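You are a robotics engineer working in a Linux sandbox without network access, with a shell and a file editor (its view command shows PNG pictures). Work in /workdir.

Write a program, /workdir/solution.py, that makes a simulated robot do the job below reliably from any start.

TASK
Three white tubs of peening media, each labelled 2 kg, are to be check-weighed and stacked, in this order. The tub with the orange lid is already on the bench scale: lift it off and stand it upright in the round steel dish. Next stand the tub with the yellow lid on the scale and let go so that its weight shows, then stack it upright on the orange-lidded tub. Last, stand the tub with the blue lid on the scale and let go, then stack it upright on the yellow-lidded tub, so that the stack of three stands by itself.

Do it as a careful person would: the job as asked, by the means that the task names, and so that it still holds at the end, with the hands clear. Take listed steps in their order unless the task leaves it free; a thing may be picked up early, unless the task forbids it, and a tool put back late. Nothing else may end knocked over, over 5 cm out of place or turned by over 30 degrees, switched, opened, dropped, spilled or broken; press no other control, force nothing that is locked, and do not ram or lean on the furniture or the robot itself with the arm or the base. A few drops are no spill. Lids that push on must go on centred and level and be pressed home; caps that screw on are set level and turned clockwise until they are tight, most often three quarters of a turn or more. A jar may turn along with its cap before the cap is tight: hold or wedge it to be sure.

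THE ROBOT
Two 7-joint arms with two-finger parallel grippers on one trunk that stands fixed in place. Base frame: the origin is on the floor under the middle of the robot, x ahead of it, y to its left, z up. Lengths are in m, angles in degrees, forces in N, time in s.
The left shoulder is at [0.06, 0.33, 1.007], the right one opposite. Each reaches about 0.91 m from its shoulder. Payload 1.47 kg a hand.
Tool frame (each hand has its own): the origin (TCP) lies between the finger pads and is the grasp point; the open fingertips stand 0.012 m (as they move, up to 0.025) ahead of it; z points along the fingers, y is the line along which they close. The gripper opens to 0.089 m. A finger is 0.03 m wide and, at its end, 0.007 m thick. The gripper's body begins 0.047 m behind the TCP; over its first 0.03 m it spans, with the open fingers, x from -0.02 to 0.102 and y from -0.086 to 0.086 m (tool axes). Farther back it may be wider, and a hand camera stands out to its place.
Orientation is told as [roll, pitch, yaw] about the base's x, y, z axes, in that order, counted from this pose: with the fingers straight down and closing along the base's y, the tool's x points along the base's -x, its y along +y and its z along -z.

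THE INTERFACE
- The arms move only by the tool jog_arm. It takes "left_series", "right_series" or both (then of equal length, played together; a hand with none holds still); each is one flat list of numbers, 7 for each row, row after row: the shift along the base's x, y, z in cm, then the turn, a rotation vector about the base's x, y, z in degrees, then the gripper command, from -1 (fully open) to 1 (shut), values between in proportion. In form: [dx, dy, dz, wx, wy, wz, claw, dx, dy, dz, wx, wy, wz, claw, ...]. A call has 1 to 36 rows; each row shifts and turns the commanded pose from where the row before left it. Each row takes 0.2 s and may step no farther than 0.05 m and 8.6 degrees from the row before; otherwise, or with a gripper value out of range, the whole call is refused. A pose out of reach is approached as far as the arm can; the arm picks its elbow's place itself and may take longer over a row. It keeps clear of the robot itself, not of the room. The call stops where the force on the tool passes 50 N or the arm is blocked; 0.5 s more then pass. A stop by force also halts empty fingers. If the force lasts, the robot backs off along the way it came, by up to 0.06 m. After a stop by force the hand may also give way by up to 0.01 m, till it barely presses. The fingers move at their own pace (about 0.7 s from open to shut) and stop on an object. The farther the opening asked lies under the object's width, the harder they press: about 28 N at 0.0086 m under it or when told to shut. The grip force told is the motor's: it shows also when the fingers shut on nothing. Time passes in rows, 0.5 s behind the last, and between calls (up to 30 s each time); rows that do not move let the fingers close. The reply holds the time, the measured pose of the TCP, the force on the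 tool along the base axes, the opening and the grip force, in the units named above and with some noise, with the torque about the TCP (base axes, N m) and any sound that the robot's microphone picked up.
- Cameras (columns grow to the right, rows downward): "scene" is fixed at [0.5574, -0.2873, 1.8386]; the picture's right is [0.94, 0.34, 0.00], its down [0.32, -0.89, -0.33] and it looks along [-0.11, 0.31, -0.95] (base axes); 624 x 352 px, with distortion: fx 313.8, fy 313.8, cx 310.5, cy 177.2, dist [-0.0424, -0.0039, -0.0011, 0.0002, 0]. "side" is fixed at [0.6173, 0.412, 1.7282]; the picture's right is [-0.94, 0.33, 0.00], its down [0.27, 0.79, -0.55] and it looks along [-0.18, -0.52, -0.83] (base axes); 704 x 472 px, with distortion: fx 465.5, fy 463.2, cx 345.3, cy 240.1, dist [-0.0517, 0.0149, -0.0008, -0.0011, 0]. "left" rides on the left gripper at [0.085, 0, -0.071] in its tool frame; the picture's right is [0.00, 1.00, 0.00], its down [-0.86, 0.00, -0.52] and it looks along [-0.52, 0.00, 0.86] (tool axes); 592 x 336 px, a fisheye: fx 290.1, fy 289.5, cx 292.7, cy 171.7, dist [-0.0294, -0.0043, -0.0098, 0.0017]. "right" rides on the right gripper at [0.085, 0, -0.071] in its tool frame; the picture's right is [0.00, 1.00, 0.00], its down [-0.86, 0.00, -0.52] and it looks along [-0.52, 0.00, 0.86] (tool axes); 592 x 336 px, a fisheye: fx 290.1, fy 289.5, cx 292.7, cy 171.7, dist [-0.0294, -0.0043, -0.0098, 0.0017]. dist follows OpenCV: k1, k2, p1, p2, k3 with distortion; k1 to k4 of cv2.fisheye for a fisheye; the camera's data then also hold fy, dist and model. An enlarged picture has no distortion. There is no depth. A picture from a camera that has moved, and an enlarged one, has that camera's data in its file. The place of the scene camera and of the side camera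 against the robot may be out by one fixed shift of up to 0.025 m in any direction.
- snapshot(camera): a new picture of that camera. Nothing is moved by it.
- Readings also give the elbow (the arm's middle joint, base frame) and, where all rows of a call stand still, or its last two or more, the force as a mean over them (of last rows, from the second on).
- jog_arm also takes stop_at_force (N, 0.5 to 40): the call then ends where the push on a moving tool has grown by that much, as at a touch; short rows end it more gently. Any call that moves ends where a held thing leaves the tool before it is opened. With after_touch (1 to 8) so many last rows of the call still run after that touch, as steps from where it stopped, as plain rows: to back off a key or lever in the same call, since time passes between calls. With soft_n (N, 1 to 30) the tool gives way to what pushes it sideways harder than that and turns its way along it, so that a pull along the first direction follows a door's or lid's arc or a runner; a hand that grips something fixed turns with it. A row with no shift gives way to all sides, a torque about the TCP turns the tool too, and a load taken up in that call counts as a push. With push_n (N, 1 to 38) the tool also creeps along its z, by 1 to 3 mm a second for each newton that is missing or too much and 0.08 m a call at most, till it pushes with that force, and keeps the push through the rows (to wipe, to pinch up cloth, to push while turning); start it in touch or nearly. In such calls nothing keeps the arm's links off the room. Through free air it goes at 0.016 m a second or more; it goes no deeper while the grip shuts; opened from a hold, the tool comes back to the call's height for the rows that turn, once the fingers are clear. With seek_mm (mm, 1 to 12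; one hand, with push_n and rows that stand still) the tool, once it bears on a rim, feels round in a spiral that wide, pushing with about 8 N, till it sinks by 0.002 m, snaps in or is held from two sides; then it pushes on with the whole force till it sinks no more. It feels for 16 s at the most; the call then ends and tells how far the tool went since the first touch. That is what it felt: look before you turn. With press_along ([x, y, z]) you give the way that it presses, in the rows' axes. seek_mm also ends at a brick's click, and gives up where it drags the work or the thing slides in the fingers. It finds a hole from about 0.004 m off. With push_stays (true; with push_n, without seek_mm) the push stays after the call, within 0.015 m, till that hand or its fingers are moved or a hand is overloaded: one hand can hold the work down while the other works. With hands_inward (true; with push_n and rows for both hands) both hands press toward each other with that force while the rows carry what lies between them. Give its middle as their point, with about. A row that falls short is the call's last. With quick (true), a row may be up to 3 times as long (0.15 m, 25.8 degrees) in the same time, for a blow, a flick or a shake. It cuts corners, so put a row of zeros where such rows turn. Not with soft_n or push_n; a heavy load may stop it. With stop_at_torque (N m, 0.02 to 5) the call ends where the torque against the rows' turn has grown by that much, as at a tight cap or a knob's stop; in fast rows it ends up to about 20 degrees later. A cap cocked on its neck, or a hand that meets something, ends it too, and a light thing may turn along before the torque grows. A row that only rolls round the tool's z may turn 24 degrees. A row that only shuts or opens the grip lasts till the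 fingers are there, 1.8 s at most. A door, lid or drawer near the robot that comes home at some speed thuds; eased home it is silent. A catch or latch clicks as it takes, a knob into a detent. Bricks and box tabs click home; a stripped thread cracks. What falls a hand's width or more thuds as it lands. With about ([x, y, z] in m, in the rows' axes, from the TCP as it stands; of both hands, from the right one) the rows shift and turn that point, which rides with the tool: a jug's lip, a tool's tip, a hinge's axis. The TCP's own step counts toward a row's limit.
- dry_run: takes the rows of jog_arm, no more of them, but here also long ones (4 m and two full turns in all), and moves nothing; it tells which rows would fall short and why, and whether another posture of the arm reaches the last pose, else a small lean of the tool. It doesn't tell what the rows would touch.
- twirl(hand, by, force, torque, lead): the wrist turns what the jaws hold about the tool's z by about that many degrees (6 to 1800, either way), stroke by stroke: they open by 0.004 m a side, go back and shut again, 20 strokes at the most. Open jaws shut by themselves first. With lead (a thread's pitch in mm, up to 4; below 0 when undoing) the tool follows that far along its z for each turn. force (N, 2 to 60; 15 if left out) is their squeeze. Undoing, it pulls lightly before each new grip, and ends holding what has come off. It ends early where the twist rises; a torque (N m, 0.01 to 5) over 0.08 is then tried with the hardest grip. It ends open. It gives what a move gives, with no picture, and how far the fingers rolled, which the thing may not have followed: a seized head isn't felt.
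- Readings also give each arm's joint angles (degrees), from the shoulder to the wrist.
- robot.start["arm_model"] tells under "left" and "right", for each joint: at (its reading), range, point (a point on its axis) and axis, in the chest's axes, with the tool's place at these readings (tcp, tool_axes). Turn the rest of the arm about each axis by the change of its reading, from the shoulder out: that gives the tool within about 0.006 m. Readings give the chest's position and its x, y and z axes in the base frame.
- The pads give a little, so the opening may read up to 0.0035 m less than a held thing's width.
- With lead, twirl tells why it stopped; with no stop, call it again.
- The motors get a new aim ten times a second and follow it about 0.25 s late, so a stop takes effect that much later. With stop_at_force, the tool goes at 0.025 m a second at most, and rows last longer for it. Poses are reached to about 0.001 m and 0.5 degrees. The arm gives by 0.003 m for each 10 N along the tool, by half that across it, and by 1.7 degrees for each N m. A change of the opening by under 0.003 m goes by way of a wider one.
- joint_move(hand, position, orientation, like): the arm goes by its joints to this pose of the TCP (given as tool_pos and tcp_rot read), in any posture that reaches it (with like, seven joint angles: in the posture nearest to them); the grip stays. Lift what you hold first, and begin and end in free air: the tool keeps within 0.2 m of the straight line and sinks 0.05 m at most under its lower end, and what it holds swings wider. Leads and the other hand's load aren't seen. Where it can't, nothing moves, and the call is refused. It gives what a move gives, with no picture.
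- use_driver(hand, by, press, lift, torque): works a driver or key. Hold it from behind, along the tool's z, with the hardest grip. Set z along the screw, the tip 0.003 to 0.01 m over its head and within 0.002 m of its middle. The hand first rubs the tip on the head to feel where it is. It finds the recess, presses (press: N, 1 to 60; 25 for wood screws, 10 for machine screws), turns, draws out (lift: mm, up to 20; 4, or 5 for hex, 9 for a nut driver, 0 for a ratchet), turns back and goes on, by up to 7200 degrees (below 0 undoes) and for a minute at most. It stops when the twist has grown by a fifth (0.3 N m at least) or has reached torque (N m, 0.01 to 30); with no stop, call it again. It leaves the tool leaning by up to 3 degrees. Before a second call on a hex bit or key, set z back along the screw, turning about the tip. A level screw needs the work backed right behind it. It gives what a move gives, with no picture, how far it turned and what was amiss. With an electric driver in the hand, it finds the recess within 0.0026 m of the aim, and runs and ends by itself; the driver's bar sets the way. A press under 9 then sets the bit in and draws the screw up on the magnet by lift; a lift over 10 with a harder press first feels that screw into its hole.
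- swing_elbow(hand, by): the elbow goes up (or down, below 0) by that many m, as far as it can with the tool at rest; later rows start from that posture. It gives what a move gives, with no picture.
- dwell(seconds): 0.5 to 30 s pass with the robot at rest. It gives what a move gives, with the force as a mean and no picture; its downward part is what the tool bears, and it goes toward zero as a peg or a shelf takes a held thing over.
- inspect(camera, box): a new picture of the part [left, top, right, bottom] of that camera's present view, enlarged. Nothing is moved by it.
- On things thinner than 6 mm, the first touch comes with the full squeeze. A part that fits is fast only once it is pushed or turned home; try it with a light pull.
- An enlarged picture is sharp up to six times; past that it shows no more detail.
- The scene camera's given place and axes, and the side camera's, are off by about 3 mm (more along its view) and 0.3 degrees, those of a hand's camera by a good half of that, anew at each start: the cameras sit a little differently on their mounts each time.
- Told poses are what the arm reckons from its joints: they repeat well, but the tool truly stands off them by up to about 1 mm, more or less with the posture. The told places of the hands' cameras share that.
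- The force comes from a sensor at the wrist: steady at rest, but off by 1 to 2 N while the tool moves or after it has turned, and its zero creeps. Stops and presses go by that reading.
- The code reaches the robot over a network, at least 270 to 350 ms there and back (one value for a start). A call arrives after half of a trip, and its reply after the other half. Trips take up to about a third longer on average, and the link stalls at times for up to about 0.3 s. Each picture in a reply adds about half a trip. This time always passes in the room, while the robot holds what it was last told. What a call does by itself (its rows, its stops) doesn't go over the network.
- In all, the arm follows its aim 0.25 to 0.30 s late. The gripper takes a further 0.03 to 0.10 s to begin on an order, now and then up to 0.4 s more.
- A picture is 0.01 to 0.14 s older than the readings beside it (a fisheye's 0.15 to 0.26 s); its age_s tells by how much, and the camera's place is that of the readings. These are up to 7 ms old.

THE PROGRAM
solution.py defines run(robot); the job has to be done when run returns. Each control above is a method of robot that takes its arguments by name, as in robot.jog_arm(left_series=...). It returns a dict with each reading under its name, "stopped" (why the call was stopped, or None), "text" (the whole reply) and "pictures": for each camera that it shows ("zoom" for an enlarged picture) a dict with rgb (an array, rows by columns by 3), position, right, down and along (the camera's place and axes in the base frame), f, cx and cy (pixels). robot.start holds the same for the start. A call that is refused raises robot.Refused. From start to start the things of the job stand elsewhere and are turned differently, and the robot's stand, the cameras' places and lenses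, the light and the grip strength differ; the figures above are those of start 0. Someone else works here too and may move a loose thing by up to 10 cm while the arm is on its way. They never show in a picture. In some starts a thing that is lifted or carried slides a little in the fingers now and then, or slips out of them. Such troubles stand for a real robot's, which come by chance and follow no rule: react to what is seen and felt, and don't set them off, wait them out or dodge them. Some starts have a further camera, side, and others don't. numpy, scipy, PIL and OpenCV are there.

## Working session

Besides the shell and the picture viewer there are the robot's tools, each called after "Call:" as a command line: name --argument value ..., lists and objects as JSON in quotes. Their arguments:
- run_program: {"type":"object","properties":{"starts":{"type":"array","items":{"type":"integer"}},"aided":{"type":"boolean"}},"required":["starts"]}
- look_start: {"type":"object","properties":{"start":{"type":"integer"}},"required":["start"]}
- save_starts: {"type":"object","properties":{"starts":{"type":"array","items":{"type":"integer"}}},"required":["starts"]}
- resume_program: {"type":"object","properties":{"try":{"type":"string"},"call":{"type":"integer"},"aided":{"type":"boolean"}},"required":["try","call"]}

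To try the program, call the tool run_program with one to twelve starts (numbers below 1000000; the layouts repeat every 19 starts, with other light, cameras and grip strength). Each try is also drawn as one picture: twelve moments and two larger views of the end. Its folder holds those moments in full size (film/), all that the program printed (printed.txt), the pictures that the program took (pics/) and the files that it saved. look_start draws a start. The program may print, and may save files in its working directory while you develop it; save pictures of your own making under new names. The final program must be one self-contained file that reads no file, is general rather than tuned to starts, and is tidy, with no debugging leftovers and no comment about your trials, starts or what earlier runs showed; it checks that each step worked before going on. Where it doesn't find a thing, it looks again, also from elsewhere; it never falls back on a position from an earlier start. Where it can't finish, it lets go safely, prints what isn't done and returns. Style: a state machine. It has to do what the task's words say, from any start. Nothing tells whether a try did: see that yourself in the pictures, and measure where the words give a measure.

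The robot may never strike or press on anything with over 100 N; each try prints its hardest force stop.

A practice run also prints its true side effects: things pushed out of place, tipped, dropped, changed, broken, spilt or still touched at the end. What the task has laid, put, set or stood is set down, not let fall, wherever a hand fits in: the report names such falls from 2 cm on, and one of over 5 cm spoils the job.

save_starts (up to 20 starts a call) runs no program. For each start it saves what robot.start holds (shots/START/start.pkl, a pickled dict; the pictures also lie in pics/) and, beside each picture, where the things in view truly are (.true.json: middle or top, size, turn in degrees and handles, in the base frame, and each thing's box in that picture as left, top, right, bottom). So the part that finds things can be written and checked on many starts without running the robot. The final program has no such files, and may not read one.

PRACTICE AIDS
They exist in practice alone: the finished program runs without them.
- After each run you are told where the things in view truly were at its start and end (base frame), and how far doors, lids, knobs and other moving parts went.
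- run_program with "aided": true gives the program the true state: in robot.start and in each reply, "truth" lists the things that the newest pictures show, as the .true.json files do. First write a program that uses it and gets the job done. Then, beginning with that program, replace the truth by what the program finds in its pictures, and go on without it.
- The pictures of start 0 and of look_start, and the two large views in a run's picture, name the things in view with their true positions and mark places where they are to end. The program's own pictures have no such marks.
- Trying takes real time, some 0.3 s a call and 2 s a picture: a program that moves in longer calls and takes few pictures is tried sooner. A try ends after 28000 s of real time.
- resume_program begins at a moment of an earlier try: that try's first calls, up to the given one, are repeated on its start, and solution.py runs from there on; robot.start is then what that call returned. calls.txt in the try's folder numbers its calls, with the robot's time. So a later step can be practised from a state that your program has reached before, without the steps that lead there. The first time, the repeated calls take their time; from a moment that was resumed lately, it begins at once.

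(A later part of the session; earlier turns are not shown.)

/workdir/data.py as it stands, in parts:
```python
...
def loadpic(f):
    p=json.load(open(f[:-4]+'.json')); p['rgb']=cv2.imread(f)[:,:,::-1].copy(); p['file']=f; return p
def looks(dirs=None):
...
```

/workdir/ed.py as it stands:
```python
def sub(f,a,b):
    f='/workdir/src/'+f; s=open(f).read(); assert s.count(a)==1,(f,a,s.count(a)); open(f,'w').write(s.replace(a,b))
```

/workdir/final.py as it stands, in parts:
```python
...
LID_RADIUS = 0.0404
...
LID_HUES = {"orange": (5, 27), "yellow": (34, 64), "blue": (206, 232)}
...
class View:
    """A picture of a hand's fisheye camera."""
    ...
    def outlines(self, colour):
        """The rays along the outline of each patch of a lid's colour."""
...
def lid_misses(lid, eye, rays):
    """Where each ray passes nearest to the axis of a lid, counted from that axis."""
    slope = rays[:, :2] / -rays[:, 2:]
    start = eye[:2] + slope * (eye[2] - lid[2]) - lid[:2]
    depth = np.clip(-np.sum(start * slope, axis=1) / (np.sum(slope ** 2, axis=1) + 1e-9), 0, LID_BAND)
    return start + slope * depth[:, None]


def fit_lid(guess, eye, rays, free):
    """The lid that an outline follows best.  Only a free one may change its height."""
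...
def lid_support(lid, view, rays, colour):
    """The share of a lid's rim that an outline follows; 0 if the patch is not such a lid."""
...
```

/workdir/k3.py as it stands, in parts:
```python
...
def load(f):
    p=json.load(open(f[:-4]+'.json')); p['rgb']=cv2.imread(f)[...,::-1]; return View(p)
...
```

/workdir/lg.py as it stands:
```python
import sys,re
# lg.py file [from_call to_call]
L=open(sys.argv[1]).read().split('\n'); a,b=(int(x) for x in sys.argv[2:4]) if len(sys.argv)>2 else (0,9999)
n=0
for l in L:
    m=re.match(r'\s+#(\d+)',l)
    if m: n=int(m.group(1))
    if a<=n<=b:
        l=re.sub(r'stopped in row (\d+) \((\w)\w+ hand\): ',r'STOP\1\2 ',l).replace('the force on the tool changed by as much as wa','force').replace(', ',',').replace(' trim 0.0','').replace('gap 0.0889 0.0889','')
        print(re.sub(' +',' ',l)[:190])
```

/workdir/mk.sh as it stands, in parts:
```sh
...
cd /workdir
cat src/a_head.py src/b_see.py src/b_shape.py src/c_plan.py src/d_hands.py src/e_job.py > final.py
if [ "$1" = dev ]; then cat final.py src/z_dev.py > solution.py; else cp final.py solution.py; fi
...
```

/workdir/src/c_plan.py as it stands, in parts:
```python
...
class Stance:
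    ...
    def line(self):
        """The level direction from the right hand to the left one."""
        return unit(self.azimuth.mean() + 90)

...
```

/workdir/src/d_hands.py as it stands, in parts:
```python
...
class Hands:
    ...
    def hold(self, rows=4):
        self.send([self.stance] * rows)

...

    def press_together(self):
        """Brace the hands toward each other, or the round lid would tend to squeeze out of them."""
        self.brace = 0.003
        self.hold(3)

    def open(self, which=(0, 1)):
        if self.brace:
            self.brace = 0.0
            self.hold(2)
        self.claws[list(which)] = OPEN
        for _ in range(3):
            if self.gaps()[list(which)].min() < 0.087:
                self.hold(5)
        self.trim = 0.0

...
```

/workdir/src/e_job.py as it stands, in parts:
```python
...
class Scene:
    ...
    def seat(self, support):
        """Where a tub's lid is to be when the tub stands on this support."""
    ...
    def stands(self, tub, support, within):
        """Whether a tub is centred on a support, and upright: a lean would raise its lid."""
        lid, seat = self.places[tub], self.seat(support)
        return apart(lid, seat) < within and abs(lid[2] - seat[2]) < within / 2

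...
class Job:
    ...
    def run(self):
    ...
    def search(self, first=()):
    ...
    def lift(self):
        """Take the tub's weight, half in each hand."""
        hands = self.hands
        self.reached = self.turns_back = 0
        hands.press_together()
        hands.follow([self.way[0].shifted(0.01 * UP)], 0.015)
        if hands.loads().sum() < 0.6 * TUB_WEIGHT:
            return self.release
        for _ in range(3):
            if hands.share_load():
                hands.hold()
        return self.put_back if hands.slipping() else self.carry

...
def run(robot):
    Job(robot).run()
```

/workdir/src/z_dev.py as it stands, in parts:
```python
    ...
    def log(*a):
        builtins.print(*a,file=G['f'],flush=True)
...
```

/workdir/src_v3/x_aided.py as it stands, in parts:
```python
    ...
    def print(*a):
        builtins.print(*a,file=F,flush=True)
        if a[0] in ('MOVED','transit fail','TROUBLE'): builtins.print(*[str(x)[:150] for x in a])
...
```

```bash
cd /workdir && python3 lg.py runs/031_start46/log.txt 88 106; echo; python3 lg.py runs/031_start47/log.txt 22 42; echo; python3 lg.py runs/031_start52/log.txt 174 186; echo; python3 lg.py runs/031_start47/log.txt 196 246
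```

```text
 #88 t=186.7 tcp[526,-75,1027] F[[-1.4,-1.6,0.2],[0.0,0.4,-0.3]] gap 0.0888 0.0888 
 sees yellow [526,-76,986] err [0,-1,-2]
grip yellow orange done 2 [ 60. -120.] [50. 40.] 7
 #91 t=189.7 tcp[527,-76,1027] F[[-1.4,-1.5,0.4],[0.1,0.5,-0.2]] gap 0.0888 0.0888 
 #92 t=194.8 tcp[527,-76,972] F[[-0.1,-0.1,0.1],[-0.2,-0.0,-0.1]] gap 0.0888 0.0888 
 #95 t=198.0 tcp[527,-76,972] F[[-0.3,1.8,0.2],[0.2,-0.4,0.2]] gap 0.0769 0.0764 true [527,-76,988] tilt 0 
lift yellow orange done 2
 #96 t=199.5 tcp[527,-76,972] F[[1.4,4.8,-0.1],[-4.1,-6.4,1.8]] gap 0.0769 0.0764 true [527,-76,988] tilt 0 
 #97 t=202.2 tcp[526,-76,975] F[[1.3,4.7,-10.5],[-1.4,-4.6,-10.0]] gap 0.0769 0.0764 true [526,-76,990] tilt 0 
carry yellow orange done 2
 #98 t=206.5 tcp[538,-12,1099] F[[8.8,14.3,-12.1],[-8.9,-14.2,-8.3]] gap 0.0769 0.0609 true [540,-6,1114] tilt 1 
turn_back yellow orange done 2
carry yellow orange done 2
 #99 t=210.2 tcp[529,-73,1039] F[[14.4,26.4,-11.9],[-14.4,-26.5,-8.6]] gap 0.0769 0.0609 true [533,-66,1056] tilt 2 
lower yellow orange done 2
put_back yellow orange done 2
 #100 t=214.3 tcp[529,-73,973] F[[1.0,0.6,-2.6],[-4.0,-3.7,1.9]] gap 0.0769 0.0596 true [533,-67,988] tilt 0 STOP17r the force on the tool changed by as much as 
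release yellow orange done 2
 #101 t=216.2 tcp[531,-72,975] F[[3.5,6.0,-2.9],[-8.2,-10.0,7.1]] gap 0.0769 0.0344 true [538,-61,988] tilt 0 
 !! MOVED yellow [538,-61,988] [541,-50,988] tilt 0
 #102 t=218.1 tcp[530,-72,975] F[[-1.0,2.3,2.1],[0.0,-0.8,0.1]] gap 0.0888 0.0888 
 #103 t=221.5 tcp[531,-72,1029] F[[-0.2,0.0,-0.3],[-0.0,0.2,0.0]] gap 0.0888 0.0888 
 sees yellow [529,-73,987] err [-12,-23,-1]
verify yellow orange done 2
 sees yellow [542,-51,987] err [1,-1,-1]
next_step yellow orange done 2
check_goal yellow orange done 2
 #106 t=227.1 tcp[551,106,1143] F[[-0.2,0.4,-0.1],[0.0,0.1,-0.0]] gap 0.0888 0.0888 
 sees orange [549,107,983] err [1,-1,-1]
 sees dish [550,109,890] err [0,-1,-2]
approach yellow orange done 2

 #24 t=46.7 tcp[626,-68,974] F[[-1.8,2.1,2.0],[-1.9,-2.3,0.3]] gap 0.0756 0.0771 true [631,-70,988] tilt 0 
lift orange dish done 0
 #25 t=48.3 tcp[627,-68,974] F[[-0.3,5.0,1.9],[-4.1,-5.7,0.5]] gap 0.0756 0.0771 true [632,-70,988] tilt 0 
 #26 t=51.0 tcp[626,-68,975] F[[1.2,4.4,-7.7],[-1.4,-4.7,-11.2]] gap 0.0756 0.0771 true [630,-70,989] tilt 0 
carry orange dish done 0
 #27 t=54.2 tcp[631,-8,1006] F[[-1.9,-1.1,-25.4],[2.1,1.1,5.1]] gap 0.0753 0.0789 true [634,-3,1021] tilt 15 
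carry orange dish done 0
 #30 t=58.7 tcp[644,112,1006] F[[-2.2,1.8,-21.0],[2.2,-1.9,0.6]] gap 0.0747 0.078 trim -3.0 true [648,119,1023] tilt 15 
lower orange dish done 0
 #33 t=62.7 tcp[638,91,1006] F[[-1.4,2.6,-20.9],[1.5,-2.6,0.7]] gap 0.0747 0.078 trim -3.0 true [642,98,1023] tilt 15 
 #34 t=65.1 tcp[638,91,986] F[[-0.6,1.9,-15.0],[1.9,-1.3,0.1]] gap 0.0747 0.078 trim -3.0 true [642,98,1003] tilt 14 STOP8l the force on the tool changed by as much as w 
 #35 t=67.2 tcp[638,91,986] F[[-2.2,4.4,-12.1],[0.8,-3.1,2.6]] gap 0.0747 0.078 trim -3.0 true [642,98,1003] tilt 14 
 #36 t=69.2 tcp[638,91,986] F[[-3.0,4.5,-9.3],[0.8,-2.4,4.7]] gap 0.0747 0.078 trim -3.0 true [643,97,1003] tilt 14 
 #37 t=71.2 tcp[638,91,986] F[[-2.3,4.7,-6.8],[1.7,-2.5,5.6]] gap 0.0747 0.078 trim -3.0 true [643,97,1003] tilt 14 
release orange dish done 0
 #38 t=72.5 tcp[638,91,986] F[[-4.7,0.7,-6.1],[6.5,3.1,4.3]] gap 0.0747 0.078 trim -3.0 true [642,97,1003] tilt 14 
 !! MOVED orange [642,97,1003] [644,118,984] tilt 0
 #39 t=75.5 tcp[638,91,986] F[[-0.1,0.0,-2.1],[-0.0,-0.1,0.1]] gap 0.0885 0.0888 trim -3.0 
 #40 t=79.0 tcp[633,90,1030] F[[0.1,-0.1,-0.1],[0.0,-0.1,-0.4]] gap 0.0885 0.0888 
 sees orange [643,90,999] err [-1,-28,15]
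verify orange dish done 0
 sees orange [645,119,982] err [1,1,-2]
next_step orange dish done 0
approach orange dish done 0

 #176 t=369.5 tcp[622,-88,974] F[[-0.5,0.3,0.2],[1.9,-0.4,-0.0]] gap 0.0766 0.0775 true [627,-86,988] tilt 0 
lift blue yellow done 4
 #177 t=371.0 tcp[622,-88,974] F[[-7.8,5.8,1.2],[5.2,-3.5,-0.0]] gap 0.0766 0.0775 true [628,-86,988] tilt 0 
 #178 t=373.6 tcp[622,-89,976] F[[-5.5,4.8,-8.8],[5.3,-4.5,-10.3]] gap 0.0766 0.0772 true [627,-87,990] tilt 1 
carry blue yellow done 4
 #179 t=377.9 tcp[621,-88,1147] F[[-0.2,0.3,-0.8],[0.5,-0.9,-0.5]] gap 0.0 0.0 true [621,-89,1022] tilt 34 STOP18r the held thing left the tool; the commanded ['heard: thud']
release blue yellow done 4
 #180 t=379.3 tcp[621,-87,1147] F[[-0.1,0.1,-0.3],[0.2,0.0,-0.2]] gap 0.0 0.0 true [626,-138,988] tilt 0 
 #181 t=381.8 tcp[621,-87,1147] F[[-0.3,0.1,-0.3],[0.0,-0.1,-0.2]] gap 0.0888 0.0888 
 #182 t=385.2 tcp[618,-88,1202] F[[-0.3,0.3,-0.1],[0.0,0.1,-0.1]] gap 0.0888 0.0888 
 sees blue [627,-87,1161] err [1,51,173]
verify blue yellow done 4
 sees blue [627,-139,981] err [1,-1,-7]
next_step blue yellow done 4
check_goal blue yellow done 4
 #185 t=391.5 tcp[640,110,1266] F[[-0.5,0.2,-0.2],[0.0,-0.1,-0.1]] gap 0.0888 0.0888 
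 sees orange [650,108,985] err [1,0,1]
 sees yellow [649,108,1105] err [1,0,1]
 sees dish [649,110,889] err [-1,0,-3]
approach blue yellow done 4

 #196 t=401.8 tcp[585,-36,1026] F[[-0.1,-0.5,-0.1],[-0.0,0.1,-0.0]] gap 0.0888 0.0888 
 #197 t=407.0 tcp[588,-34,972] F[[0.0,0.1,0.2],[-0.2,-0.2,0.1]] gap 0.0888 0.0888 
 #200 t=410.6 tcp[587,-34,972] F[[-0.3,0.4,1.2],[-2.1,-2.1,1.8]] gap 0.0768 0.0771 true [591,-31,988] tilt 0 
lift blue yellow done 4
 #201 t=412.1 tcp[587,-34,972] F[[-5.9,6.3,3.1],[2.6,-3.9,1.7]] gap 0.0765 0.0771 true [591,-31,988] tilt 0 
 #202 t=414.7 tcp[587,-35,973] F[[-2.2,3.7,-7.0],[2.5,-3.6,-13.0]] gap 0.0765 0.0771 true [591,-31,989] tilt 0 
 #203 t=416.4 tcp[587,-35,973] F[[-2.1,3.7,-7.5],[2.2,-3.7,-13.0]] gap 0.0765 0.0771 trim 0.6 true [591,-31,989] tilt 0 
 #204 t=418.1 tcp[587,-35,973] F[[-2.7,3.5,-7.9],[2.7,-3.3,-12.1]] gap 0.0765 0.0771 trim 1.2 true [591,-31,988] tilt 0 
carry blue yellow done 4
 #205 t=423.1 tcp[588,-33,1154] F[[-2.5,5.4,-7.8],[2.7,-4.9,-13.1]] gap 0.0765 0.0771 trim 1.2 true [592,-31,1170] tilt 1 
carry blue yellow done 4
 #206 t=426.4 tcp[588,-32,1219] F[[-2.4,6.0,-8.5],[2.8,-5.3,-12.2]] gap 0.0765 0.0771 trim 1.7 true [593,-31,1234] tilt 0 
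carry blue yellow done 4
 #209 t=432.0 tcp[646,103,1218] F[[-0.2,5.8,-11.0],[0.6,-4.5,-9.7]] gap 0.0765 0.0771 trim 1.7 true [650,103,1234] tilt 1 
lower blue yellow done 4
 #212 t=435.2 tcp[641,102,1218] F[[-0.4,5.5,-11.0],[0.8,-4.3,-9.7]] gap 0.0765 0.0771 trim 1.7 true [646,102,1234] tilt 1 
 #213 t=437.4 tcp[641,102,1209] F[[-0.6,4.5,-9.5],[0.4,-4.6,-9.5]] gap 0.0765 0.0771 trim 1.7 true [645,103,1225] tilt 1 
 #214 t=439.5 tcp[640,103,1209] F[[-0.5,4.3,-8.3],[0.1,-4.3,-7.3]] gap 0.0765 0.0771 trim 1.7 true [645,103,1224] tilt 0 
 #215 t=441.6 tcp[640,102,1208] F[[-1.0,4.5,-5.2],[0.2,-4.1,-5.8]] gap 0.0765 0.0771 trim 1.7 true [645,102,1224] tilt 0 
 #216 t=443.7 tcp[640,102,1208] F[[-1.0,3.9,-4.0],[1.0,-3.3,-3.4]] gap 0.0759 0.0771 trim 1.7 true [645,102,1224] tilt 0 
 #217 t=445.8 tcp[640,102,1208] F[[-0.2,4.4,-1.1],[-0.2,-4.1,-2.5]] gap 0.0759 0.0771 trim 1.7 true [645,102,1224] tilt 0 
release blue yellow done 4
 #218 t=447.1 tcp[639,102,1208] F[[-2.3,0.2,-3.8],[3.7,0.7,-0.6]] gap 0.0759 0.0771 trim 1.7 true [644,102,1224] tilt 0 
 #219 t=450.2 tcp[639,102,1208] F[[-0.1,-0.2,-0.2],[0.2,0.4,-0.8]] gap 0.0888 0.0888 trim 1.7 
 #220 t=453.6 tcp[633,104,1264] F[[-0.2,-0.3,-0.1],[0.1,0.2,0.1]] gap 0.0888 0.0888 
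 sees blue [645,102,1222] err [0,0,-2]
verify blue yellow done 4
 sees blue [646,102,1218] err [1,0,-6]
next_step blue yellow done 4
approach blue yellow done 4
 #223 t=458.0 tcp[640,102,1259] F[[-0.2,-0.0,0.1],[0.2,0.2,0.3]] gap 0.0888 0.0888 
 sees blue [646,101,1218] err [1,-1,-6]
grip blue yellow done 4 [ 95. -100.] [55. 55.] 4
 #226 t=461.1 tcp[640,101,1259] F[[-0.5,0.1,0.0],[0.1,0.2,0.2]] gap 0.0888 0.0888 
 #227 t=466.3 tcp[642,101,1205] F[[0.2,-0.2,-0.2],[0.2,0.2,0.1]] gap 0.0888 0.0888 
 #230 t=469.4 tcp[642,100,1206] F[[-2.4,2.4,2.2],[-0.3,-2.7,3.9]] gap 0.0789 0.0747 true [645,102,1224] tilt 0 
 #231 t=471.9 tcp[642,99,1205] F[[-0.3,0.2,0.4],[0.1,-0.0,-0.0]] gap 0.0888 0.0885 
 #232 t=474.0 tcp[643,106,1203] F[[0.0,-0.1,-0.0],[-0.2,0.0,-0.0]] gap 0.0888 0.0885 
 #233 t=476.1 tcp[642,104,1207] F[[-1.8,5.4,4.5],[-1.3,-5.1,2.8]] gap 0.0723 0.0759 true [646,102,1224] tilt 0 
lift blue yellow done 4
 #234 t=477.6 tcp[643,104,1207] F[[-1.9,9.7,4.6],[-2.3,-9.7,2.9]] gap 0.0723 0.0759 true [647,102,1224] tilt 0 
 #235 t=480.2 tcp[645,105,1207] F[[0.5,10.0,-6.8],[-2.1,-10.2,-7.8]] gap 0.0723 0.0759 true [649,102,1224] tilt 0 
carry blue yellow done 4
 #236 t=482.2 tcp[647,104,1217] F[[1.7,10.2,-9.9],[-1.7,-10.1,-10.5]] gap 0.072 0.0759 true [651,102,1234] tilt 1 
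lower blue yellow done 4
 #239 t=485.4 tcp[642,104,1217] F[[0.4,10.3,-10.2],[-0.4,-10.3,-10.3]] gap 0.072 0.0759 true [646,101,1234] tilt 1 
 #240 t=487.7 tcp[642,104,1207] F[[1.1,10.1,-10.2],[-1.4,-10.1,-9.8]] gap 0.072 0.0759 true [646,101,1225] tilt 0 
 #241 t=489.7 tcp[642,104,1207] F[[1.1,9.7,-7.4],[-1.3,-10.0,-7.9]] gap 0.072 0.0759 true [646,101,1224] tilt 0 
 #242 t=491.8 tcp[642,104,1207] F[[1.0,9.5,-4.8],[-1.6,-10.1,-5.3]] gap 0.072 0.0759 true [646,101,1224] tilt 0 
 #243 t=493.9 tcp[641,104,1207] F[[1.3,9.2,-2.1],[-1.5,-9.9,-3.2]] gap 0.072 0.0759 true [645,101,1224] tilt 0 
 #244 t=495.9 tcp[641,104,1207] F[[1.5,9.1,-0.7],[-1.0,-9.7,-2.1]] gap 0.072 0.0756 true [645,101,1224] tilt 0 
release blue yellow done 4
 #245 t=497.2 tcp[640,103,1207] F[[0.4,5.5,-1.2],[1.6,-4.9,-0.7]] gap 0.072 0.0756 true [645,101,1224] tilt 0 
 #246 t=499.2 tcp[639,103,1208] F[[-0.1,0.8,-0.2],[0.1,-0.8,-0.2]] gap 0.0888 0.0888 
```

```bash
cd /workdir && cat > zerr.py <<'E'
import glob,re,collections,numpy as np,sys
E=collections.defaultdict(list); falls=[]
for f in sorted(glob.glob('runs/02[4-9]*/log.txt')+glob.glob('runs/03*/log.txt')):
    st=None; run=collections.defaultdict(list); prev=None; z0=None
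    for l in open(f):
        w=l.split()
        if l and l[0].isalpha(): st=w[0]; tub=w[1] if len(w)>1 else None; sup=w[2] if len(w)>2 else None
        m=re.match(r'\s+sees (\w+) \[.*?\] err \[(.*?)\]',l)
        if m and st in('approach','verify') and m.group(1)==tub:
            e=eval(m.group(2)); E[tub].append(e); run[tub].append(e[2])
        m=re.search(r'#(\d+) .*tcp\[(.*?)\].*gap (\S+) (\S+).*true \[(.*?)\] tilt (\d+)',l)
        if m:
            tcp=eval(m.group(2)); tr=eval(m.group(5))
            if 'left the tool' in l: falls.append((f[5:16],m.group(1),tub[0]+'>'+sup[0],st,'tcp z',tcp[2],'true z',tr[2],'tilt',m.group(6),m.group(3),m.group(4)))
    if any(abs(np.median(v))>3 for v in run.values()): print(f[5:16],{k:v for k,v in run.items() if abs(np.median(v))>3})
for k,v in E.items():
    v=np.array(v); print(k,len(v),'mean',v.mean(0).round(1),'std',v.std(0).round(1),'z pct',np.percentile(v[:,2],[0,2,10,50,90,98,100]))
for x in falls: print(*x)
E
python3 zerr.py; python3 - <<'E'
import json
J=json.load(open('/workdir/runs/031_start47/joints.json'))
for j in J:
    if j[0] in(24,27): print(j[0],j[-1])
E
```

```text
028_start37 {'orange': [1, -15]}
030_start47 {'blue': [-2, -2, -2, -6, -6, -6]}
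031_start47 {'blue': [-3, -2, -2, -4, -2, -6, -6, -6]}
orange 82 mean [ 0.1 -0.4  0.3] std [1.1 2.  2.1] z pct [-15.    -2.    -1.     0.5    2.     2.38   3.  ]
yellow 203 mean [ 0.3 -0.5 -0.2] std [1.  1.  1.4] z pct [-4. -3. -2.  0.  2.  2.  2.]
blue 179 mean [ 0.5 -0.6 -1.9] std [1.3 2.9 3.2] z pct [-14.   -13.44  -5.2   -1.     0.2    2.     3.  ]
027_start22 23 o>d carry tcp z 1022 true z 988 tilt 0 0.0 0.0
027_start22 40 o>s carry tcp z 1023 true z 988 tilt 0 0.0 0.0299
028_start33 32 o>d carry tcp z 1020 true z 988 tilt 0 0.0773 0.0
028_start33 176 b>s carry tcp z 1002 true z 993 tilt 15 0.0 0.0
028_start35 61 y>s carry tcp z 997 true z 970 tilt 0 0.0 0.0521
028_start35 118 y>s lower tcp z 995 true z 988 tilt 0 0.0889 0.0
028_start42 122 b>s carry tcp z 999 true z 970 tilt 0 0.0 0.0
030_start44 53 y>s carry tcp z 998 true z 970 tilt 0 0.0 0.0
030_start44 73 y>s carry tcp z 999 true z 970 tilt 0 0.0 0.0
030_start44 153 b>s carry tcp z 979 true z 970 tilt 0 0.0792 0.0
030_start46 142 b>y carry tcp z 1042 true z 988 tilt 0 0.0884 0.0
030_start47 29 o>d carry tcp z 1012 true z 988 tilt 0 0.0 0.0
030_start52 130 b>s carry tcp z 1015 true z 988 tilt 0 0.0 0.036
031_start47 184 b>y carry tcp z 1040 true z 988 tilt 0 0.0 0.0003
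031_start51 88 y>o carry tcp z 1070 true z 988 tilt 0 0.0 0.0
031_start52 93 y>o carry tcp z 1046 true z 988 tilt 0 0.0 0.0
031_start52 179 b>y carry tcp z 1147 true z 1022 tilt 34 0.0 0.0
24 {'F': [[-1.94, 2.06, 2.11], [-1.9, -2.16, 0.4]], 'T': [[-0.05, 0.0, -0.04], [-0.05, -0.01, 0.02]], 'shut': True, 'true': [0.631, -0.07, 0.988], 'tilt': 0, 'line': [0.3420201433256688, 0.9396926207859083, 0.0], 'centre': [0.6303088188649819, -0.06887176764727777, 0.9867663550953452], 'raw': [{'name': 'coarse steel shot tub', 'centre': [0.631, -0.07, 0.928], 'size': [0.096, 0.096, 0.12], 'yaw': -90.0, 'tilt': 0, 'foot_top_z': [0.868, 0.988]}]}
27 {'F': [[-2.03, -1.11, -25.3], [2.15, 1.23, 5.17]], 'T': [[0.7, -0.09, -0.18], [0.09, -0.02, 0.07]], 'shut': True, 'true': [0.634, -0.003, 1.021], 'tilt': 15, 'line': [0.3420201433256688, 0.9396926207859083, 0.0], 'centre': [0.6313588188649819, -0.06937176764727777, 0.9880163550953451], 'raw': [{'name': 'coarse steel shot tub', 'centre': [0.634, -0.003, 0.949], 'size': [0.096, 0.096, 0.12], 'yaw': -85.0, 'tilt': 15, 'foot_top_z': [0.877, 1.021]}]}
```

```bash
cd /workdir && cat > com.py <<'E'
import json,glob,numpy as np,sys
R=[]
for d in sorted(x for a in sys.argv[1:] for x in glob.glob(a)):
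    J=json.load(open(d+'/joints.json')); z=None
    for j in J:
        e=j[-1]; F=np.array(e['F']); T=np.array(e['T']); P=np.array([j[4],j[5]])
        if not e['shut']: z=(F,T); continue
        if z is None: continue
        F=F-z[0]; T=T-z[1]; W=-F[:,2].sum()
        if W<19 or W>22 or not e['raw']: continue
        c=P.mean(0); M=(np.cross(P-c,F)+T).sum(0); com=c[:2]+np.array([M[1],-M[0]])/W
        true=np.array(e['raw'][0]['centre'][:2]); line=np.array(e['line'][:2]); nrm=np.array([line[1],-line[0]])
        R.append((d[9:],j[0],j[1],e['tilt'],1e3*(com-true)@line,1e3*(com-true)@nrm,1e3*(true-c[:2])@line,1e3*(true-c[:2])@nrm,(F[1,2]-F[0,2])))
A=np.array([r[3:] for r in R]); print(len(R),'err along',A[:,1].mean().round(1),A[:,1].std().round(1),'across',A[:,2].mean().round(1),A[:,2].std().round(1))
for r in R:
    if r[3]>=4: print(*r[:4],*np.round(r[4:],1))
E
python3 com.py 'runs/031*'
```

```text
186 err along -0.2 2.7 across -0.2 2.0
start35 62 carry 8 0.7 1.9 5.0 3.6 16.8
start35 63 carry 5 -0.4 3.6 2.6 3.9 -3.3
start35 66 carry 5 -0.5 0.0 0.9 4.9 -3.2
start35 69 lower 5 -1.6 3.5 0.9 4.8 -3.2
start47 27 carry 15 -1.6 2.6 5.3 0.8 30.5
start47 30 carry 15 1.2 -0.1 7.5 2.0 21.5
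start47 33 lower 15 0.2 1.3 8.0 2.1 21.6
start47 156 carry 4 -2.3 -0.5 0.5 2.8 -6.5
start47 159 lower 4 -2.5 -1.4 0.5 2.4 -5.1
start51 143 carry 4 1.5 -0.7 -2.4 4.4 -5.3
```

```bash
cd /workdir && ls *.py | tr '\n' ' '; grep -l "log.json" *.py; ls runs/031_start47/pics | head -5; python3 - <<'E'
import json
L=json.load(open('/workdir/runs/031_start47/log.json')); print(len(L)); print(L[-3])
E
du -sh runs; nproc
```

```text
com.py data.py e1.py e2.py e3.py e4.py e5.py e6.py e7.py e8.py ed.py fallback_v1.py fallback_v2.py fin.py final.py jh.py jl.py k1.py k2.py k3.py k4.py lg.py lib.py mos.py p1.py p10.py p11.py p12.py p13.py p14.py p2.py p3.py p4.py p5.py p6.py p7.py p8.py p9.py sl.py sm.py solution.py t1.py t2.py t3.py t4.py t5.py t6.py zerr.py data.py
fin.py
k3.py
solution.py
000_left.json
000_left.png
000_right.json
000_right.png
000_scene.json
98
{'tag': 'verify blue', 'cam': 'right', 'W': {'orange': [0.648, 0.105, 0.984], 'dish': [0.651, 0.112, 0.892], 'yellow': [0.647, 0.102, 1.104], 'scale': [0.63, -0.07, 0.868], 'blue': [0.645, 0.101, 1.224]}, 'centre': [0.6428958336727536, 0.10314590493955883, 1.277173689032752], 'n': 249}
2.0G	runs
2
```

```bash
cd /workdir && cat data.py; cat e8.py
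```

```text
import json,glob,os,pickle,cv2,numpy as np
def loadpic(f):
    p=json.load(open(f[:-4]+'.json')); p['rgb']=cv2.imread(f)[:,:,::-1].copy(); p['file']=f; return p
def looks(dirs=None):
    out=[]
    for d in dirs or (['runs/012_start4']+sorted(glob.glob('runs/013_start*'))):
        log=json.load(open(d+'/log.json'))
        fs=sorted(f for f in glob.glob(d+'/pics/*.png') if not os.path.basename(f).startswith('000'))
        cur=None
        for f,l in zip(fs,log):
            if l['cam']=='left':
                cur=dict(dir=d,tag=l['tag'],files={},centre=np.array(l.get('centre',[0,0,0]))); out.append(cur)
            cur['files'][l['cam']]=f; cur['W']={k:np.array(v) for k,v in l['W'].items()}
    return out
def run(robot):
    b=Bot(robot)
    c=np.array([0.54,-0.28,0.97])
    b.go(right=(c+[0,0,0.15],rpy2R([0,0,0]),claw(0.078)))
    # x side of the pads toward the tub: hand shut
    b.go(right=(c+[0,0,0.06],None,1),hold=4)
    for r in (0.02,0.0385,0.040,0.0415,0.043,0.0445,0.046,0.0475,0.049):
        b.go(right=(c+[-r-0.015,0,0.035],None),hold=2)
        x=b.go(right=(c+[-r-0.015,0,-0.022],None),step=0.002,stop_at_force=2.5)
        print(r,round(x['right_tool_pos'][0]+0.015-0.54,4),'tcp above top',round(x['right_tool_pos'][2]-0.97,4),x['right_contact_force'])
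        b.sync(); b.go(right=(b.cmd['right'][0]*[1,1,0]+[0,0,1.005],None))
    for g in (0.075,0.07):
        b.go(right=(c+[0,0.02,0.035],None,claw(g)),hold=4)
        x=b.go(right=(c+[0,0.02,0],None),step=0.001,stop_at_force=2.5)
        print(g,'tcp above top',round(x['right_tool_pos'][2]-0.97,4),x['right_contact_force'])
        b.sync(); b.go(right=(b.cmd['right'][0]*[1,1,0]+[0,0,1.005],None))
```

```bash
cd /workdir && cat > k5.py <<'E'
import sys,glob,pickle,numpy as np
from data import *
from final import *
rows=[]
for d in sorted(glob.glob('runs/030*')+glob.glob('runs/031*')):
  for L in looks([d]):
    st,c=(L['tag'].split()+[''])[:2]
    if st not in('approach','verify','check_goal') or c not in LID_HUES or len(L['files'])<2: continue
    true=L['W'][c]; S=[]
    for f in L['files'].values():
        v=View(loadpic(f))
        for rays in v.outlines(c):
            lid=fit_lid(true,v.position,rays,True)
            if lid_support(lid,v,rays,c)>0.7 and np.linalg.norm(lid-true)<0.03: S.append((v.position,rays,lid))
    rows.append((d[5:],st,c,true,S))
pickle.dump(rows,open('k5.pkl','wb')); print(len(rows))
E
time python3 k5.py; cat > k6.py <<'E'
import pickle,numpy as np,collections
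from final import *
rows=pickle.load(open('k5.pkl','rb')); E=collections.defaultdict(list)
for d,st,c,true,S in rows:
    if len(S)!=2: E['n'+str(len(S))].append(np.zeros(3)); continue
    mean=np.mean([s[2] for s in S],0)
    def res(v): return np.concatenate([np.linalg.norm(lid_misses(v[:3],e,r),axis=1)-(v[3] if len(v)>3 else LID_RADIUS) for e,r,_ in S])
    j=least_squares(res,mean,loss='cauchy',f_scale=0.001,x_scale=0.01).x
    k=least_squares(res,[*mean,LID_RADIUS],loss='cauchy',f_scale=0.001,x_scale=0.01).x
    E[c+' mean'].append(mean-true); E[c+' joint'].append(j-true); E[c+' jointR'].append(k[:3]-true)
    if abs(mean[2]-true[2])>0.004: print(d,st,c,*[np.round(1e3*(x[:3]-true)) for x in(S[0][2],S[1][2],j,k)],round(k[3],4))
for k,v in sorted(E.items()):
    v=1e3*np.array(v); print(k,len(v),v.mean(0).round(1),v.std(0).round(1),np.percentile(v[:,2],[0,5,95,100]).round(1))
E
python3 k6.py
```

```text
317
030_start46 verify blue [ 2. -2. -7.] [-1.  2. -3.] [-0.  1.  0.] [-1.  2.  7.] 0.0384
031_start52 verify blue [ 3. -2. -4.] [ -1.   0. -10.] [ 2. -0.  1.] [-0.  0.  7.] 0.0384
blue joint 84 [ 0.3  0.3 -0.3] [1.4 1.2 1.2] [-4.4 -1.8  2.   2.7]
blue jointR 84 [0.3 0.3 1. ] [1.4 1.1 2.2] [-4.1 -1.7  4.1  7.1]
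blue mean 84 [ 0.1  0.5 -1.3] [1.  1.1 1.2] [-7.3 -2.9 -0.1  0. ]
n1 29 [0. 0. 0.] [0. 0. 0.] [0. 0. 0. 0.]
orange joint 78 [ 0.5 -0.1  0.7] [1.1 0.9 1.8] [-2.  -1.6  4.7  5.8]
orange jointR 78 [ 0.5 -0.1  0.8] [1.1 0.9 2.8] [-4.2 -3.5  4.4  8.5]
orange mean 78 [ 0.5 -0.2  0.6] [1.1 0.9 1.5] [-1.6 -1.6  3.7  4. ]
yellow joint 126 [ 0.4 -0.3  0.3] [1.1 1.1 1.6] [-2.2 -1.6  3.5  5.5]
yellow jointR 126 [ 0.5 -0.3  0.1] [1.1 1.1 2.4] [-4.6 -3.8  4.4  8.7]
yellow mean 126 [ 0.5 -0.3  0.1] [1. 1. 1.] [-1.7 -1.6  1.6  2. ]
real	0m25.794s
user	0m25.020s
sys	0m0.939s
```

```bash
cd /workdir && python3 - <<'E'
from ed import sub
sub('d_hands.py','''    def press_together(self):
        """Brace the hands toward each other, or the round lid would tend to squeeze out of them."""
        self.brace = 0.003
        self.hold(3)

    def open(self, which=(0, 1)):
        if self.brace:
            self.brace = 0.0
            self.hold(2)
''','''    def open(self, which=(0, 1)):
        self.brace = 0.0
''')
sub('e_job.py','''        """Take the tub's weight, half in each hand."""''','''        """Take the tub's weight, half in each hand.  The hands press together, so the round lid can't squeeze out."""''')
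sub('e_job.py','''        hands.press_together()
''','''        hands.brace = 0.003
''')
sub('e_job.py','abs(lid[2] - seat[2]) < within / 2','-0.012 < lid[2] - seat[2] < within / 2')
E
./mk.sh; awk 'length>120' solution.py; python3 -m pyflakes solution.py 2>&1 | head
```

```text
1112 solution.py
python3.13: No module named pyflakes
```

Call:
run_program --starts '[53,54,55,56,57,58,59,60,61,62,63,64]'

```text
start 53: the program ran to its end; ended at 389 s after 185 calls; force stops 0; side effects: none; picture: runs/032_start53/film.png
truly, at the start (base frame, m): coarse steel shot tub middle [0.58, -0.07, 0.928], turned -90.0 degrees; steel parts dish middle [0.6, 0.11, 0.871], turned -90.0 degrees; fine steel shot tub middle [0.6, 0.25, 0.91], turned -90.0 degrees; bench scale middle [0.58, -0.07, 0.859], turned -90.0 degrees; ceramic bead tub middle [0.59, -0.23, 0.91], turned -90.0 degrees
truly, at the end (base frame, m): coarse steel shot tub middle [0.598, 0.109, 0.924], turned -70.0 degrees; steel parts dish middle [0.6, 0.11, 0.871], turned -90.0 degrees; fine steel shot tub middle [0.597, 0.109, 1.044], turned -86.0 degrees; bench scale middle [0.58, -0.07, 0.859], turned -90.0 degrees; ceramic bead tub middle [0.596, 0.105, 1.164], turned -125.0 degrees; bench scale tare button middle [0.494, -0.125, 0.869], slid to -0.0 (shut 0.0, open 0.002)
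truly, parts that move: bench scale tare button slides from 0 (shut) to 2 (open) mm: -0 at the start, -0 to -0 on the way, -0 at the end; start button slides from 0 (shut) to 4 (open) mm: -0 at the start, -0 to -0 on the way, -0 at the end; main switch turns from 0 (shut) to 90 (open) degrees: 90 at the start, 90 to 90 on the way, 90 at the end; stop button slides from 0 (shut) to 4 (open) mm: -0 at the start, -0 to -0 on the way, -0 at the end
Done: the tubs are weighed and stand stacked in the dish.

start 54: the program ran to its end; ended at 353 s after 173 calls; force stops 0; side effects: none; picture: runs/032_start54/film.png
truly, at the start (base frame, m): coarse steel shot tub middle [0.63, -0.07, 0.928], turned -90.0 degrees; steel parts dish middle [0.65, 0.11, 0.871], turned -90.0 degrees; fine steel shot tub middle [0.65, 0.25, 0.91], turned -90.0 degrees; bench scale middle [0.63, -0.07, 0.859], turned -90.0 degrees; ceramic bead tub middle [0.64, -0.23, 0.91], turned -90.0 degrees
truly, at the end (base frame, m): coarse steel shot tub middle [0.649, 0.11, 0.924], turned -85.0 degrees; steel parts dish middle [0.651, 0.11, 0.871], turned -90.0 degrees; fine steel shot tub middle [0.647, 0.11, 1.044], turned -70.0 degrees; bench scale middle [0.63, -0.07, 0.859], turned -90.0 degrees; ceramic bead tub middle [0.646, 0.109, 1.164], turned -115.0 degrees; bench scale tare button middle [0.544, -0.125, 0.869], slid to -0.0 (shut 0.0, open 0.002)
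truly, parts that move: bench scale tare button slides from 0 (shut) to 2 (open) mm: -0 at the start, -0 to -0 on the way, -0 at the end; start button slides from 0 (shut) to 4 (open) mm: -0 at the start, -0 to -0 on the way, -0 at the end; stop button slides from 0 (shut) to 4 (open) mm: -0 at the start, -0 to -0 on the way, -0 at the end
Done: the tubs are weighed and stand stacked in the dish.

start 55: the program ran to its end; ended at 335 s after 153 calls; force stops 0; side effects: bead stock tipped; picture: runs/032_start55/film.png
truly, at the start (base frame, m): coarse steel shot tub middle [0.58, -0.07, 0.928], turned -90.0 degrees; steel parts dish middle [0.6, 0.11, 0.871], turned -90.0 degrees; fine steel shot tub middle [0.6, 0.25, 0.91], turned -90.0 degrees; bench scale middle [0.58, -0.07, 0.859], turned -90.0 degrees; ceramic bead tub middle [0.59, -0.23, 0.91], turned -90.0 degrees; bench scale tare button middle [0.494, -0.125, 0.869], slid to -0.0 (shut 0.0, open 0.002)
truly, at the end (base frame, m): coarse steel shot tub middle [0.598, 0.105, 0.924], turned -75.0 degrees; steel parts dish middle [0.6, 0.11, 0.871], turned -90.0 degrees; fine steel shot tub middle [0.597, 0.102, 1.044], turned -23.0 degrees; bench scale middle [0.582, -0.07, 0.859], turned -89.0 degrees; ceramic bead tub middle [0.614, -0.287, 0.898], turned -156.0 degrees; bench scale tare button middle [0.496, -0.126, 0.869], slid to -0.0 (shut 0.0, open 0.002)
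truly, parts that move: bench scale tare button slides from 0 (shut) to 2 (open) mm: -0 at the start, -0 to -0 on the way, -0 at the end; start button slides from 0 (shut) to 4 (open) mm: -0 at the start, -0 to -0 on the way, -0 at the end; stop button slides from 0 (shut) to 4 (open) mm: -0 at the start, -0 to -0 on the way, -0 at the end; main switch turns from 0 (shut) to 90 (open) degrees: 90 at the start, 90 to 90 on the way, 90 at the end
Stopped: I see no upright blue-lidded tub. Not done: stand the blue-lidded tub on the scale; stand the blue-lidded tub on the yellow-lidded tub.

start 56: the program ran to its end; ended at 351 s after 167 calls; force stops 0; side effects: none; picture: runs/032_start56/film.png
truly, at the start (base frame, m): coarse steel shot tub middle [0.58, -0.07, 0.928], turned -90.0 degrees; steel parts dish middle [0.6, 0.11, 0.871], turned -90.0 degrees; fine steel shot tub middle [0.6, 0.25, 0.91], turned -90.0 degrees; bench scale middle [0.58, -0.07, 0.859], turned -90.0 degrees; ceramic bead tub middle [0.59, -0.23, 0.91], turned -90.0 degrees
truly, at the end (base frame, m): coarse steel shot tub middle [0.598, 0.109, 0.924], turned -75.0 degrees; steel parts dish middle [0.6, 0.11, 0.871], turned -90.0 degrees; fine steel shot tub middle [0.597, 0.11, 1.044], turned -39.0 degrees; bench scale middle [0.58, -0.07, 0.859], turned -90.0 degrees; ceramic bead tub middle [0.595, 0.109, 1.164], turned -105.0 degrees; bench scale tare button middle [0.494, -0.125, 0.869], slid to -0.0 (shut 0.0, open 0.002)
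truly, parts that move: bench scale tare button slides from 0 (shut) to 2 (open) mm: -0 at the start, -0 to -0 on the way, -0 at the end; start button slides from 0 (shut) to 4 (open) mm: -0 at the start, -0 to -0 on the way, -0 at the end; main switch turns from 0 (shut) to 90 (open) degrees: 90 at the start, 90 to 90 on the way, 90 at the end; stop button slides from 0 (shut) to 4 (open) mm: -0 at the start, -0 to -0 on the way, -0 at the end
Done: the tubs are weighed and stand stacked in the dish.

start 57: the program ran to its end; ended at 106 s after 53 calls; force stops 0; side effects: shot stock tipped; dish was pushed out of place; picture: runs/032_start57/film.png
truly, at the start (base frame, m): coarse steel shot tub middle [0.63, -0.12, 0.928], turned -90.0 degrees; steel parts dish middle [0.65, 0.06, 0.871], turned -90.0 degrees; fine steel shot tub middle [0.65, 0.2, 0.91], turned -90.0 degrees; bench scale middle [0.63, -0.12, 0.859], turned -90.0 degrees; ceramic bead tub middle [0.64, -0.28, 0.91], turned -90.0 degrees
truly, at the end (base frame, m): coarse steel shot tub middle [0.644, -0.054, 0.915], turned -25.0 degrees; steel parts dish middle [0.657, 0.088, 0.881], turned -100.0 degrees; fine steel shot tub middle [0.65, 0.2, 0.91], turned -90.0 degrees; bench scale middle [0.63, -0.12, 0.859], turned -90.0 degrees; ceramic bead tub middle [0.64, -0.28, 0.91], turned -90.0 degrees; bench scale tare button middle [0.544, -0.175, 0.869], slid to -0.0 (shut 0.0, open 0.002)
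truly, parts that move: bench scale tare button slides from 0 (shut) to 2 (open) mm: -0 at the start, -0 to -0 on the way, -0 at the end
Stopped: I see no upright orange-lidded tub. Not done: stand the orange-lidded tub on the dish; stand the yellow-lidded tub on the scale; stand the yellow-lidded tub on the orange-lidded tub; stand the blue-lidded tub on the scale; stand the blue-lidded tub on the yellow-lidded tub.

start 58: the program ran to its end; ended at 519 s after 254 calls; force stops 0; side effects: none; picture: runs/032_start58/film.png
truly, at the start (base frame, m): coarse steel shot tub middle [0.58, -0.12, 0.928], turned -90.0 degrees; steel parts dish middle [0.6, 0.06, 0.871], turned -90.0 degrees; fine steel shot tub middle [0.6, 0.2, 0.91], turned -90.0 degrees; bench scale middle [0.58, -0.12, 0.859], turned -90.0 degrees; ceramic bead tub middle [0.59, -0.28, 0.91], turned -90.0 degrees; bench scale tare button middle [0.494, -0.175, 0.869], slid to -0.0 (shut 0.0, open 0.002)
truly, at the end (base frame, m): coarse steel shot tub middle [0.6, 0.06, 0.924], turned -73.0 degrees; steel parts dish middle [0.6, 0.06, 0.871], turned -90.0 degrees; fine steel shot tub middle [0.599, 0.057, 1.044], turned -62.0 degrees; bench scale middle [0.58, -0.12, 0.859], turned -90.0 degrees; ceramic bead tub middle [0.598, 0.052, 1.164], turned -116.0 degrees; bench scale tare button middle [0.494, -0.175, 0.869], slid to -0.0 (shut 0.0, open 0.002)
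truly, parts that move: bench scale tare button slides from 0 (shut) to 2 (open) mm: -0 at the start, -0 to 2 on the way, -0 at the end; start button slides from 0 (shut) to 4 (open) mm: -0 at the start, -0 to -0 on the way, -0 at the end; stop button slides from 0 (shut) to 4 (open) mm: -0 at the start, -0 to -0 on the way, -0 at the end
Done: the tubs are weighed and stand stacked in the dish.

start 59: the program ran to its end; ended at 363 s after 171 calls; force stops 0; side effects: none; picture: runs/032_start59/film.png
truly, at the start (base frame, m): coarse steel shot tub middle [0.53, -0.12, 0.928], turned -90.0 degrees; steel parts dish middle [0.55, 0.06, 0.871], turned -90.0 degrees; fine steel shot tub middle [0.55, 0.2, 0.91], turned -90.0 degrees; bench scale middle [0.53, -0.12, 0.859], turned -90.0 degrees; ceramic bead tub middle [0.54, -0.28, 0.91], turned -90.0 degrees; bench scale tare button middle [0.444, -0.175, 0.869], slid to -0.0 (shut 0.0, open 0.002)
truly, at the end (base frame, m): coarse steel shot tub middle [0.547, 0.061, 0.924], turned -110.0 degrees; steel parts dish middle [0.55, 0.06, 0.871], turned -90.0 degrees; fine steel shot tub middle [0.545, 0.06, 1.044], turned -49.0 degrees; bench scale middle [0.53, -0.12, 0.859], turned -90.0 degrees; ceramic bead tub middle [0.545, 0.059, 1.164], turned -130.0 degrees; bench scale tare button middle [0.444, -0.175, 0.869], slid to -0.0 (shut 0.0, open 0.002)
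truly, parts that move: bench scale tare button slides from 0 (shut) to 2 (open) mm: -0 at the start, -0 to -0 on the way, -0 at the end; start button slides from 0 (shut) to 4 (open) mm: -0 at the start, -0 to -0 on the way, -0 at the end; stop button slides from 0 (shut) to 4 (open) mm: -0 at the start, -0 to -0 on the way, -0 at the end
Done: the tubs are weighed and stand stacked in the dish.

start 60: the program ran to its end; ended at 354 s after 170 calls; force stops 0; side effects: none; picture: runs/032_start60/film.png
truly, at the start (base frame, m): coarse steel shot tub middle [0.53, -0.07, 0.928], turned -90.0 degrees; steel parts dish middle [0.55, 0.11, 0.871], turned -90.0 degrees; fine steel shot tub middle [0.55, 0.25, 0.91], turned -90.0 degrees; bench scale middle [0.53, -0.07, 0.859], turned -90.0 degrees; ceramic bead tub middle [0.54, -0.23, 0.91], turned -90.0 degrees; bench scale tare button middle [0.444, -0.125, 0.869], slid to -0.0 (shut 0.0, open 0.002)
truly, at the end (base frame, m): coarse steel shot tub middle [0.549, 0.109, 0.924], turned -110.0 degrees; steel parts dish middle [0.55, 0.11, 0.871], turned -90.0 degrees; fine steel shot tub middle [0.548, 0.108, 1.044], turned -39.0 degrees; bench scale middle [0.53, -0.07, 0.859], turned -90.0 degrees; ceramic bead tub middle [0.546, 0.105, 1.164], turned -130.0 degrees; bench scale tare button middle [0.444, -0.125, 0.869], slid to -0.0 (shut 0.0, open 0.002)
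truly, parts that move: bench scale tare button slides from 0 (shut) to 2 (open) mm: -0 at the start, -0 to -0 on the way, -0 at the end; main switch turns from 0 (shut) to 90 (open) degrees: 90 at the start, 90 to 90 on the way, 90 at the end; start button slides from 0 (shut) to 4 (open) mm: -0 at the start, -0 to -0 on the way, -0 at the end; stop button slides from 0 (shut) to 4 (open) mm: -0 at the start, -0 to -0 on the way, -0 at the end
Done: the tubs are weighed and stand stacked in the dish.

start 61: the program ran to its end; ended at 296 s after 141 calls; force stops 0; side effects: shot stock tipped; shot stock was dropped, not set down; picture: runs/032_start61/film.png
truly, at the start (base frame, m): coarse steel shot tub middle [0.63, -0.07, 0.928], turned -90.0 degrees; steel parts dish middle [0.65, 0.11, 0.871], turned -90.0 degrees; fine steel shot tub middle [0.65, 0.25, 0.91], turned -90.0 degrees; bench scale middle [0.63, -0.07, 0.859], turned -90.0 degrees; ceramic bead tub middle [0.64, -0.23, 0.91], turned -90.0 degrees
truly, at the end (base frame, m): coarse steel shot tub middle [0.647, 0.105, 0.924], turned -85.0 degrees; steel parts dish middle [0.65, 0.11, 0.871], turned -90.0 degrees; fine steel shot tub middle [0.612, -0.08, 0.916], turned -23.0 degrees; bench scale middle [0.63, -0.07, 0.859], turned -90.0 degrees; ceramic bead tub middle [0.64, -0.23, 0.91], turned -90.0 degrees; bench scale tare button middle [0.544, -0.125, 0.869], slid to -0.0 (shut 0.0, open 0.002)
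truly, parts that move: bench scale tare button slides from 0 (shut) to 2 (open) mm: -0 at the start, -0 to -0 on the way, -0 at the end
Stopped: I see no upright yellow-lidded tub. Not done: stand the yellow-lidded tub on the orange-lidded tub; stand the blue-lidded tub on the scale; stand the blue-lidded tub on the yellow-lidded tub.

start 62: the program ran to its end; ended at 338 s after 164 calls; force stops 0; side effects: none; picture: runs/032_start62/film.png
truly, at the start (base frame, m): coarse steel shot tub middle [0.58, -0.07, 0.928], turned -90.0 degrees; steel parts dish middle [0.6, 0.11, 0.871], turned -90.0 degrees; fine steel shot tub middle [0.6, 0.25, 0.91], turned -90.0 degrees; bench scale middle [0.58, -0.07, 0.859], turned -90.0 degrees; ceramic bead tub middle [0.59, -0.23, 0.91], turned -90.0 degrees; bench scale tare button middle [0.494, -0.125, 0.869], slid to -0.0 (shut 0.0, open 0.002)
truly, at the end (base frame, m): coarse steel shot tub middle [0.599, 0.11, 0.924], turned -70.0 degrees; steel parts dish middle [0.601, 0.11, 0.871], turned -90.0 degrees; fine steel shot tub middle [0.597, 0.108, 1.044], turned -40.0 degrees; bench scale middle [0.58, -0.07, 0.859], turned -90.0 degrees; ceramic bead tub middle [0.597, 0.107, 1.164], turned -100.0 degrees; bench scale tare button middle [0.494, -0.125, 0.869], slid to -0.0 (shut 0.0, open 0.002)
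truly, parts that move: bench scale tare button slides from 0 (shut) to 2 (open) mm: -0 at the start, -0 to -0 on the way, -0 at the end; start button slides from 0 (shut) to 4 (open) mm: -0 at the start, -0 to -0 on the way, -0 at the end; stop button slides from 0 (shut) to 4 (open) mm: -0 at the start, -0 to -0 on the way, -0 at the end
Done: the tubs are weighed and stand stacked in the dish.

start 63: the program ran to its end; ended at 377 s after 182 calls; force stops 0; side effects: none; picture: runs/032_start63/film.png
truly, at the start (base frame, m): coarse steel shot tub middle [0.58, -0.12, 0.928], turned -90.0 degrees; steel parts dish middle [0.6, 0.06, 0.871], turned -90.0 degrees; fine steel shot tub middle [0.6, 0.2, 0.91], turned -90.0 degrees; bench scale middle [0.58, -0.12, 0.859], turned -90.0 degrees; ceramic bead tub middle [0.59, -0.28, 0.91], turned -90.0 degrees
truly, at the end (base frame, m): coarse steel shot tub middle [0.595, 0.053, 0.924], turned -79.0 degrees; steel parts dish middle [0.6, 0.06, 0.871], turned -90.0 degrees; fine steel shot tub middle [0.595, 0.053, 1.044], turned -57.0 degrees; bench scale middle [0.58, -0.12, 0.859], turned -90.0 degrees; ceramic bead tub middle [0.594, 0.049, 1.164], turned -112.0 degrees; bench scale tare button middle [0.494, -0.175, 0.869], slid to -0.0 (shut 0.0, open 0.002)
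truly, parts that move: bench scale tare button slides from 0 (shut) to 2 (open) mm: -0 at the start, -0 to -0 on the way, -0 at the end; start button slides from 0 (shut) to 4 (open) mm: -0 at the start, -0 to -0 on the way, -0 at the end; stop button slides from 0 (shut) to 4 (open) mm: -0 at the start, -0 to -0 on the way, -0 at the end
Done: the tubs are weighed and stand stacked in the dish.

start 64: the program ran to its end; ended at 371 s after 174 calls; force stops 0; side effects: shot stock tipped; shot stock was dropped, not set down; picture: runs/032_start64/film.png
truly, at the start (base frame, m): coarse steel shot tub middle [0.53, -0.12, 0.928], turned -90.0 degrees; steel parts dish middle [0.55, 0.06, 0.871], turned -90.0 degrees; fine steel shot tub middle [0.55, 0.2, 0.91], turned -90.0 degrees; bench scale middle [0.53, -0.12, 0.859], turned -90.0 degrees; ceramic bead tub middle [0.54, -0.28, 0.91], turned -90.0 degrees; bench scale tare button middle [0.444, -0.175, 0.869], slid to -0.0 (shut 0.0, open 0.002)
truly, at the end (base frame, m): coarse steel shot tub middle [0.549, 0.059, 0.924], turned -110.0 degrees; steel parts dish middle [0.55, 0.06, 0.871], turned -90.0 degrees; fine steel shot tub middle [0.603, -0.088, 0.916], turned -81.0 degrees; bench scale middle [0.53, -0.12, 0.859], turned -90.0 degrees; ceramic bead tub middle [0.54, -0.28, 0.91], turned -90.0 degrees; bench scale tare button middle [0.444, -0.175, 0.869], slid to -0.0 (shut 0.0, open 0.002)
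truly, parts that move: bench scale tare button slides from 0 (shut) to 2 (open) mm: -0 at the start, -0 to -0 on the way, -0 at the end
Stopped: I see no upright yellow-lidded tub. Not done: stand the yellow-lidded tub on the orange-lidded tub; stand the blue-lidded tub on the scale; stand the blue-lidded tub on the yellow-lidded tub.
```

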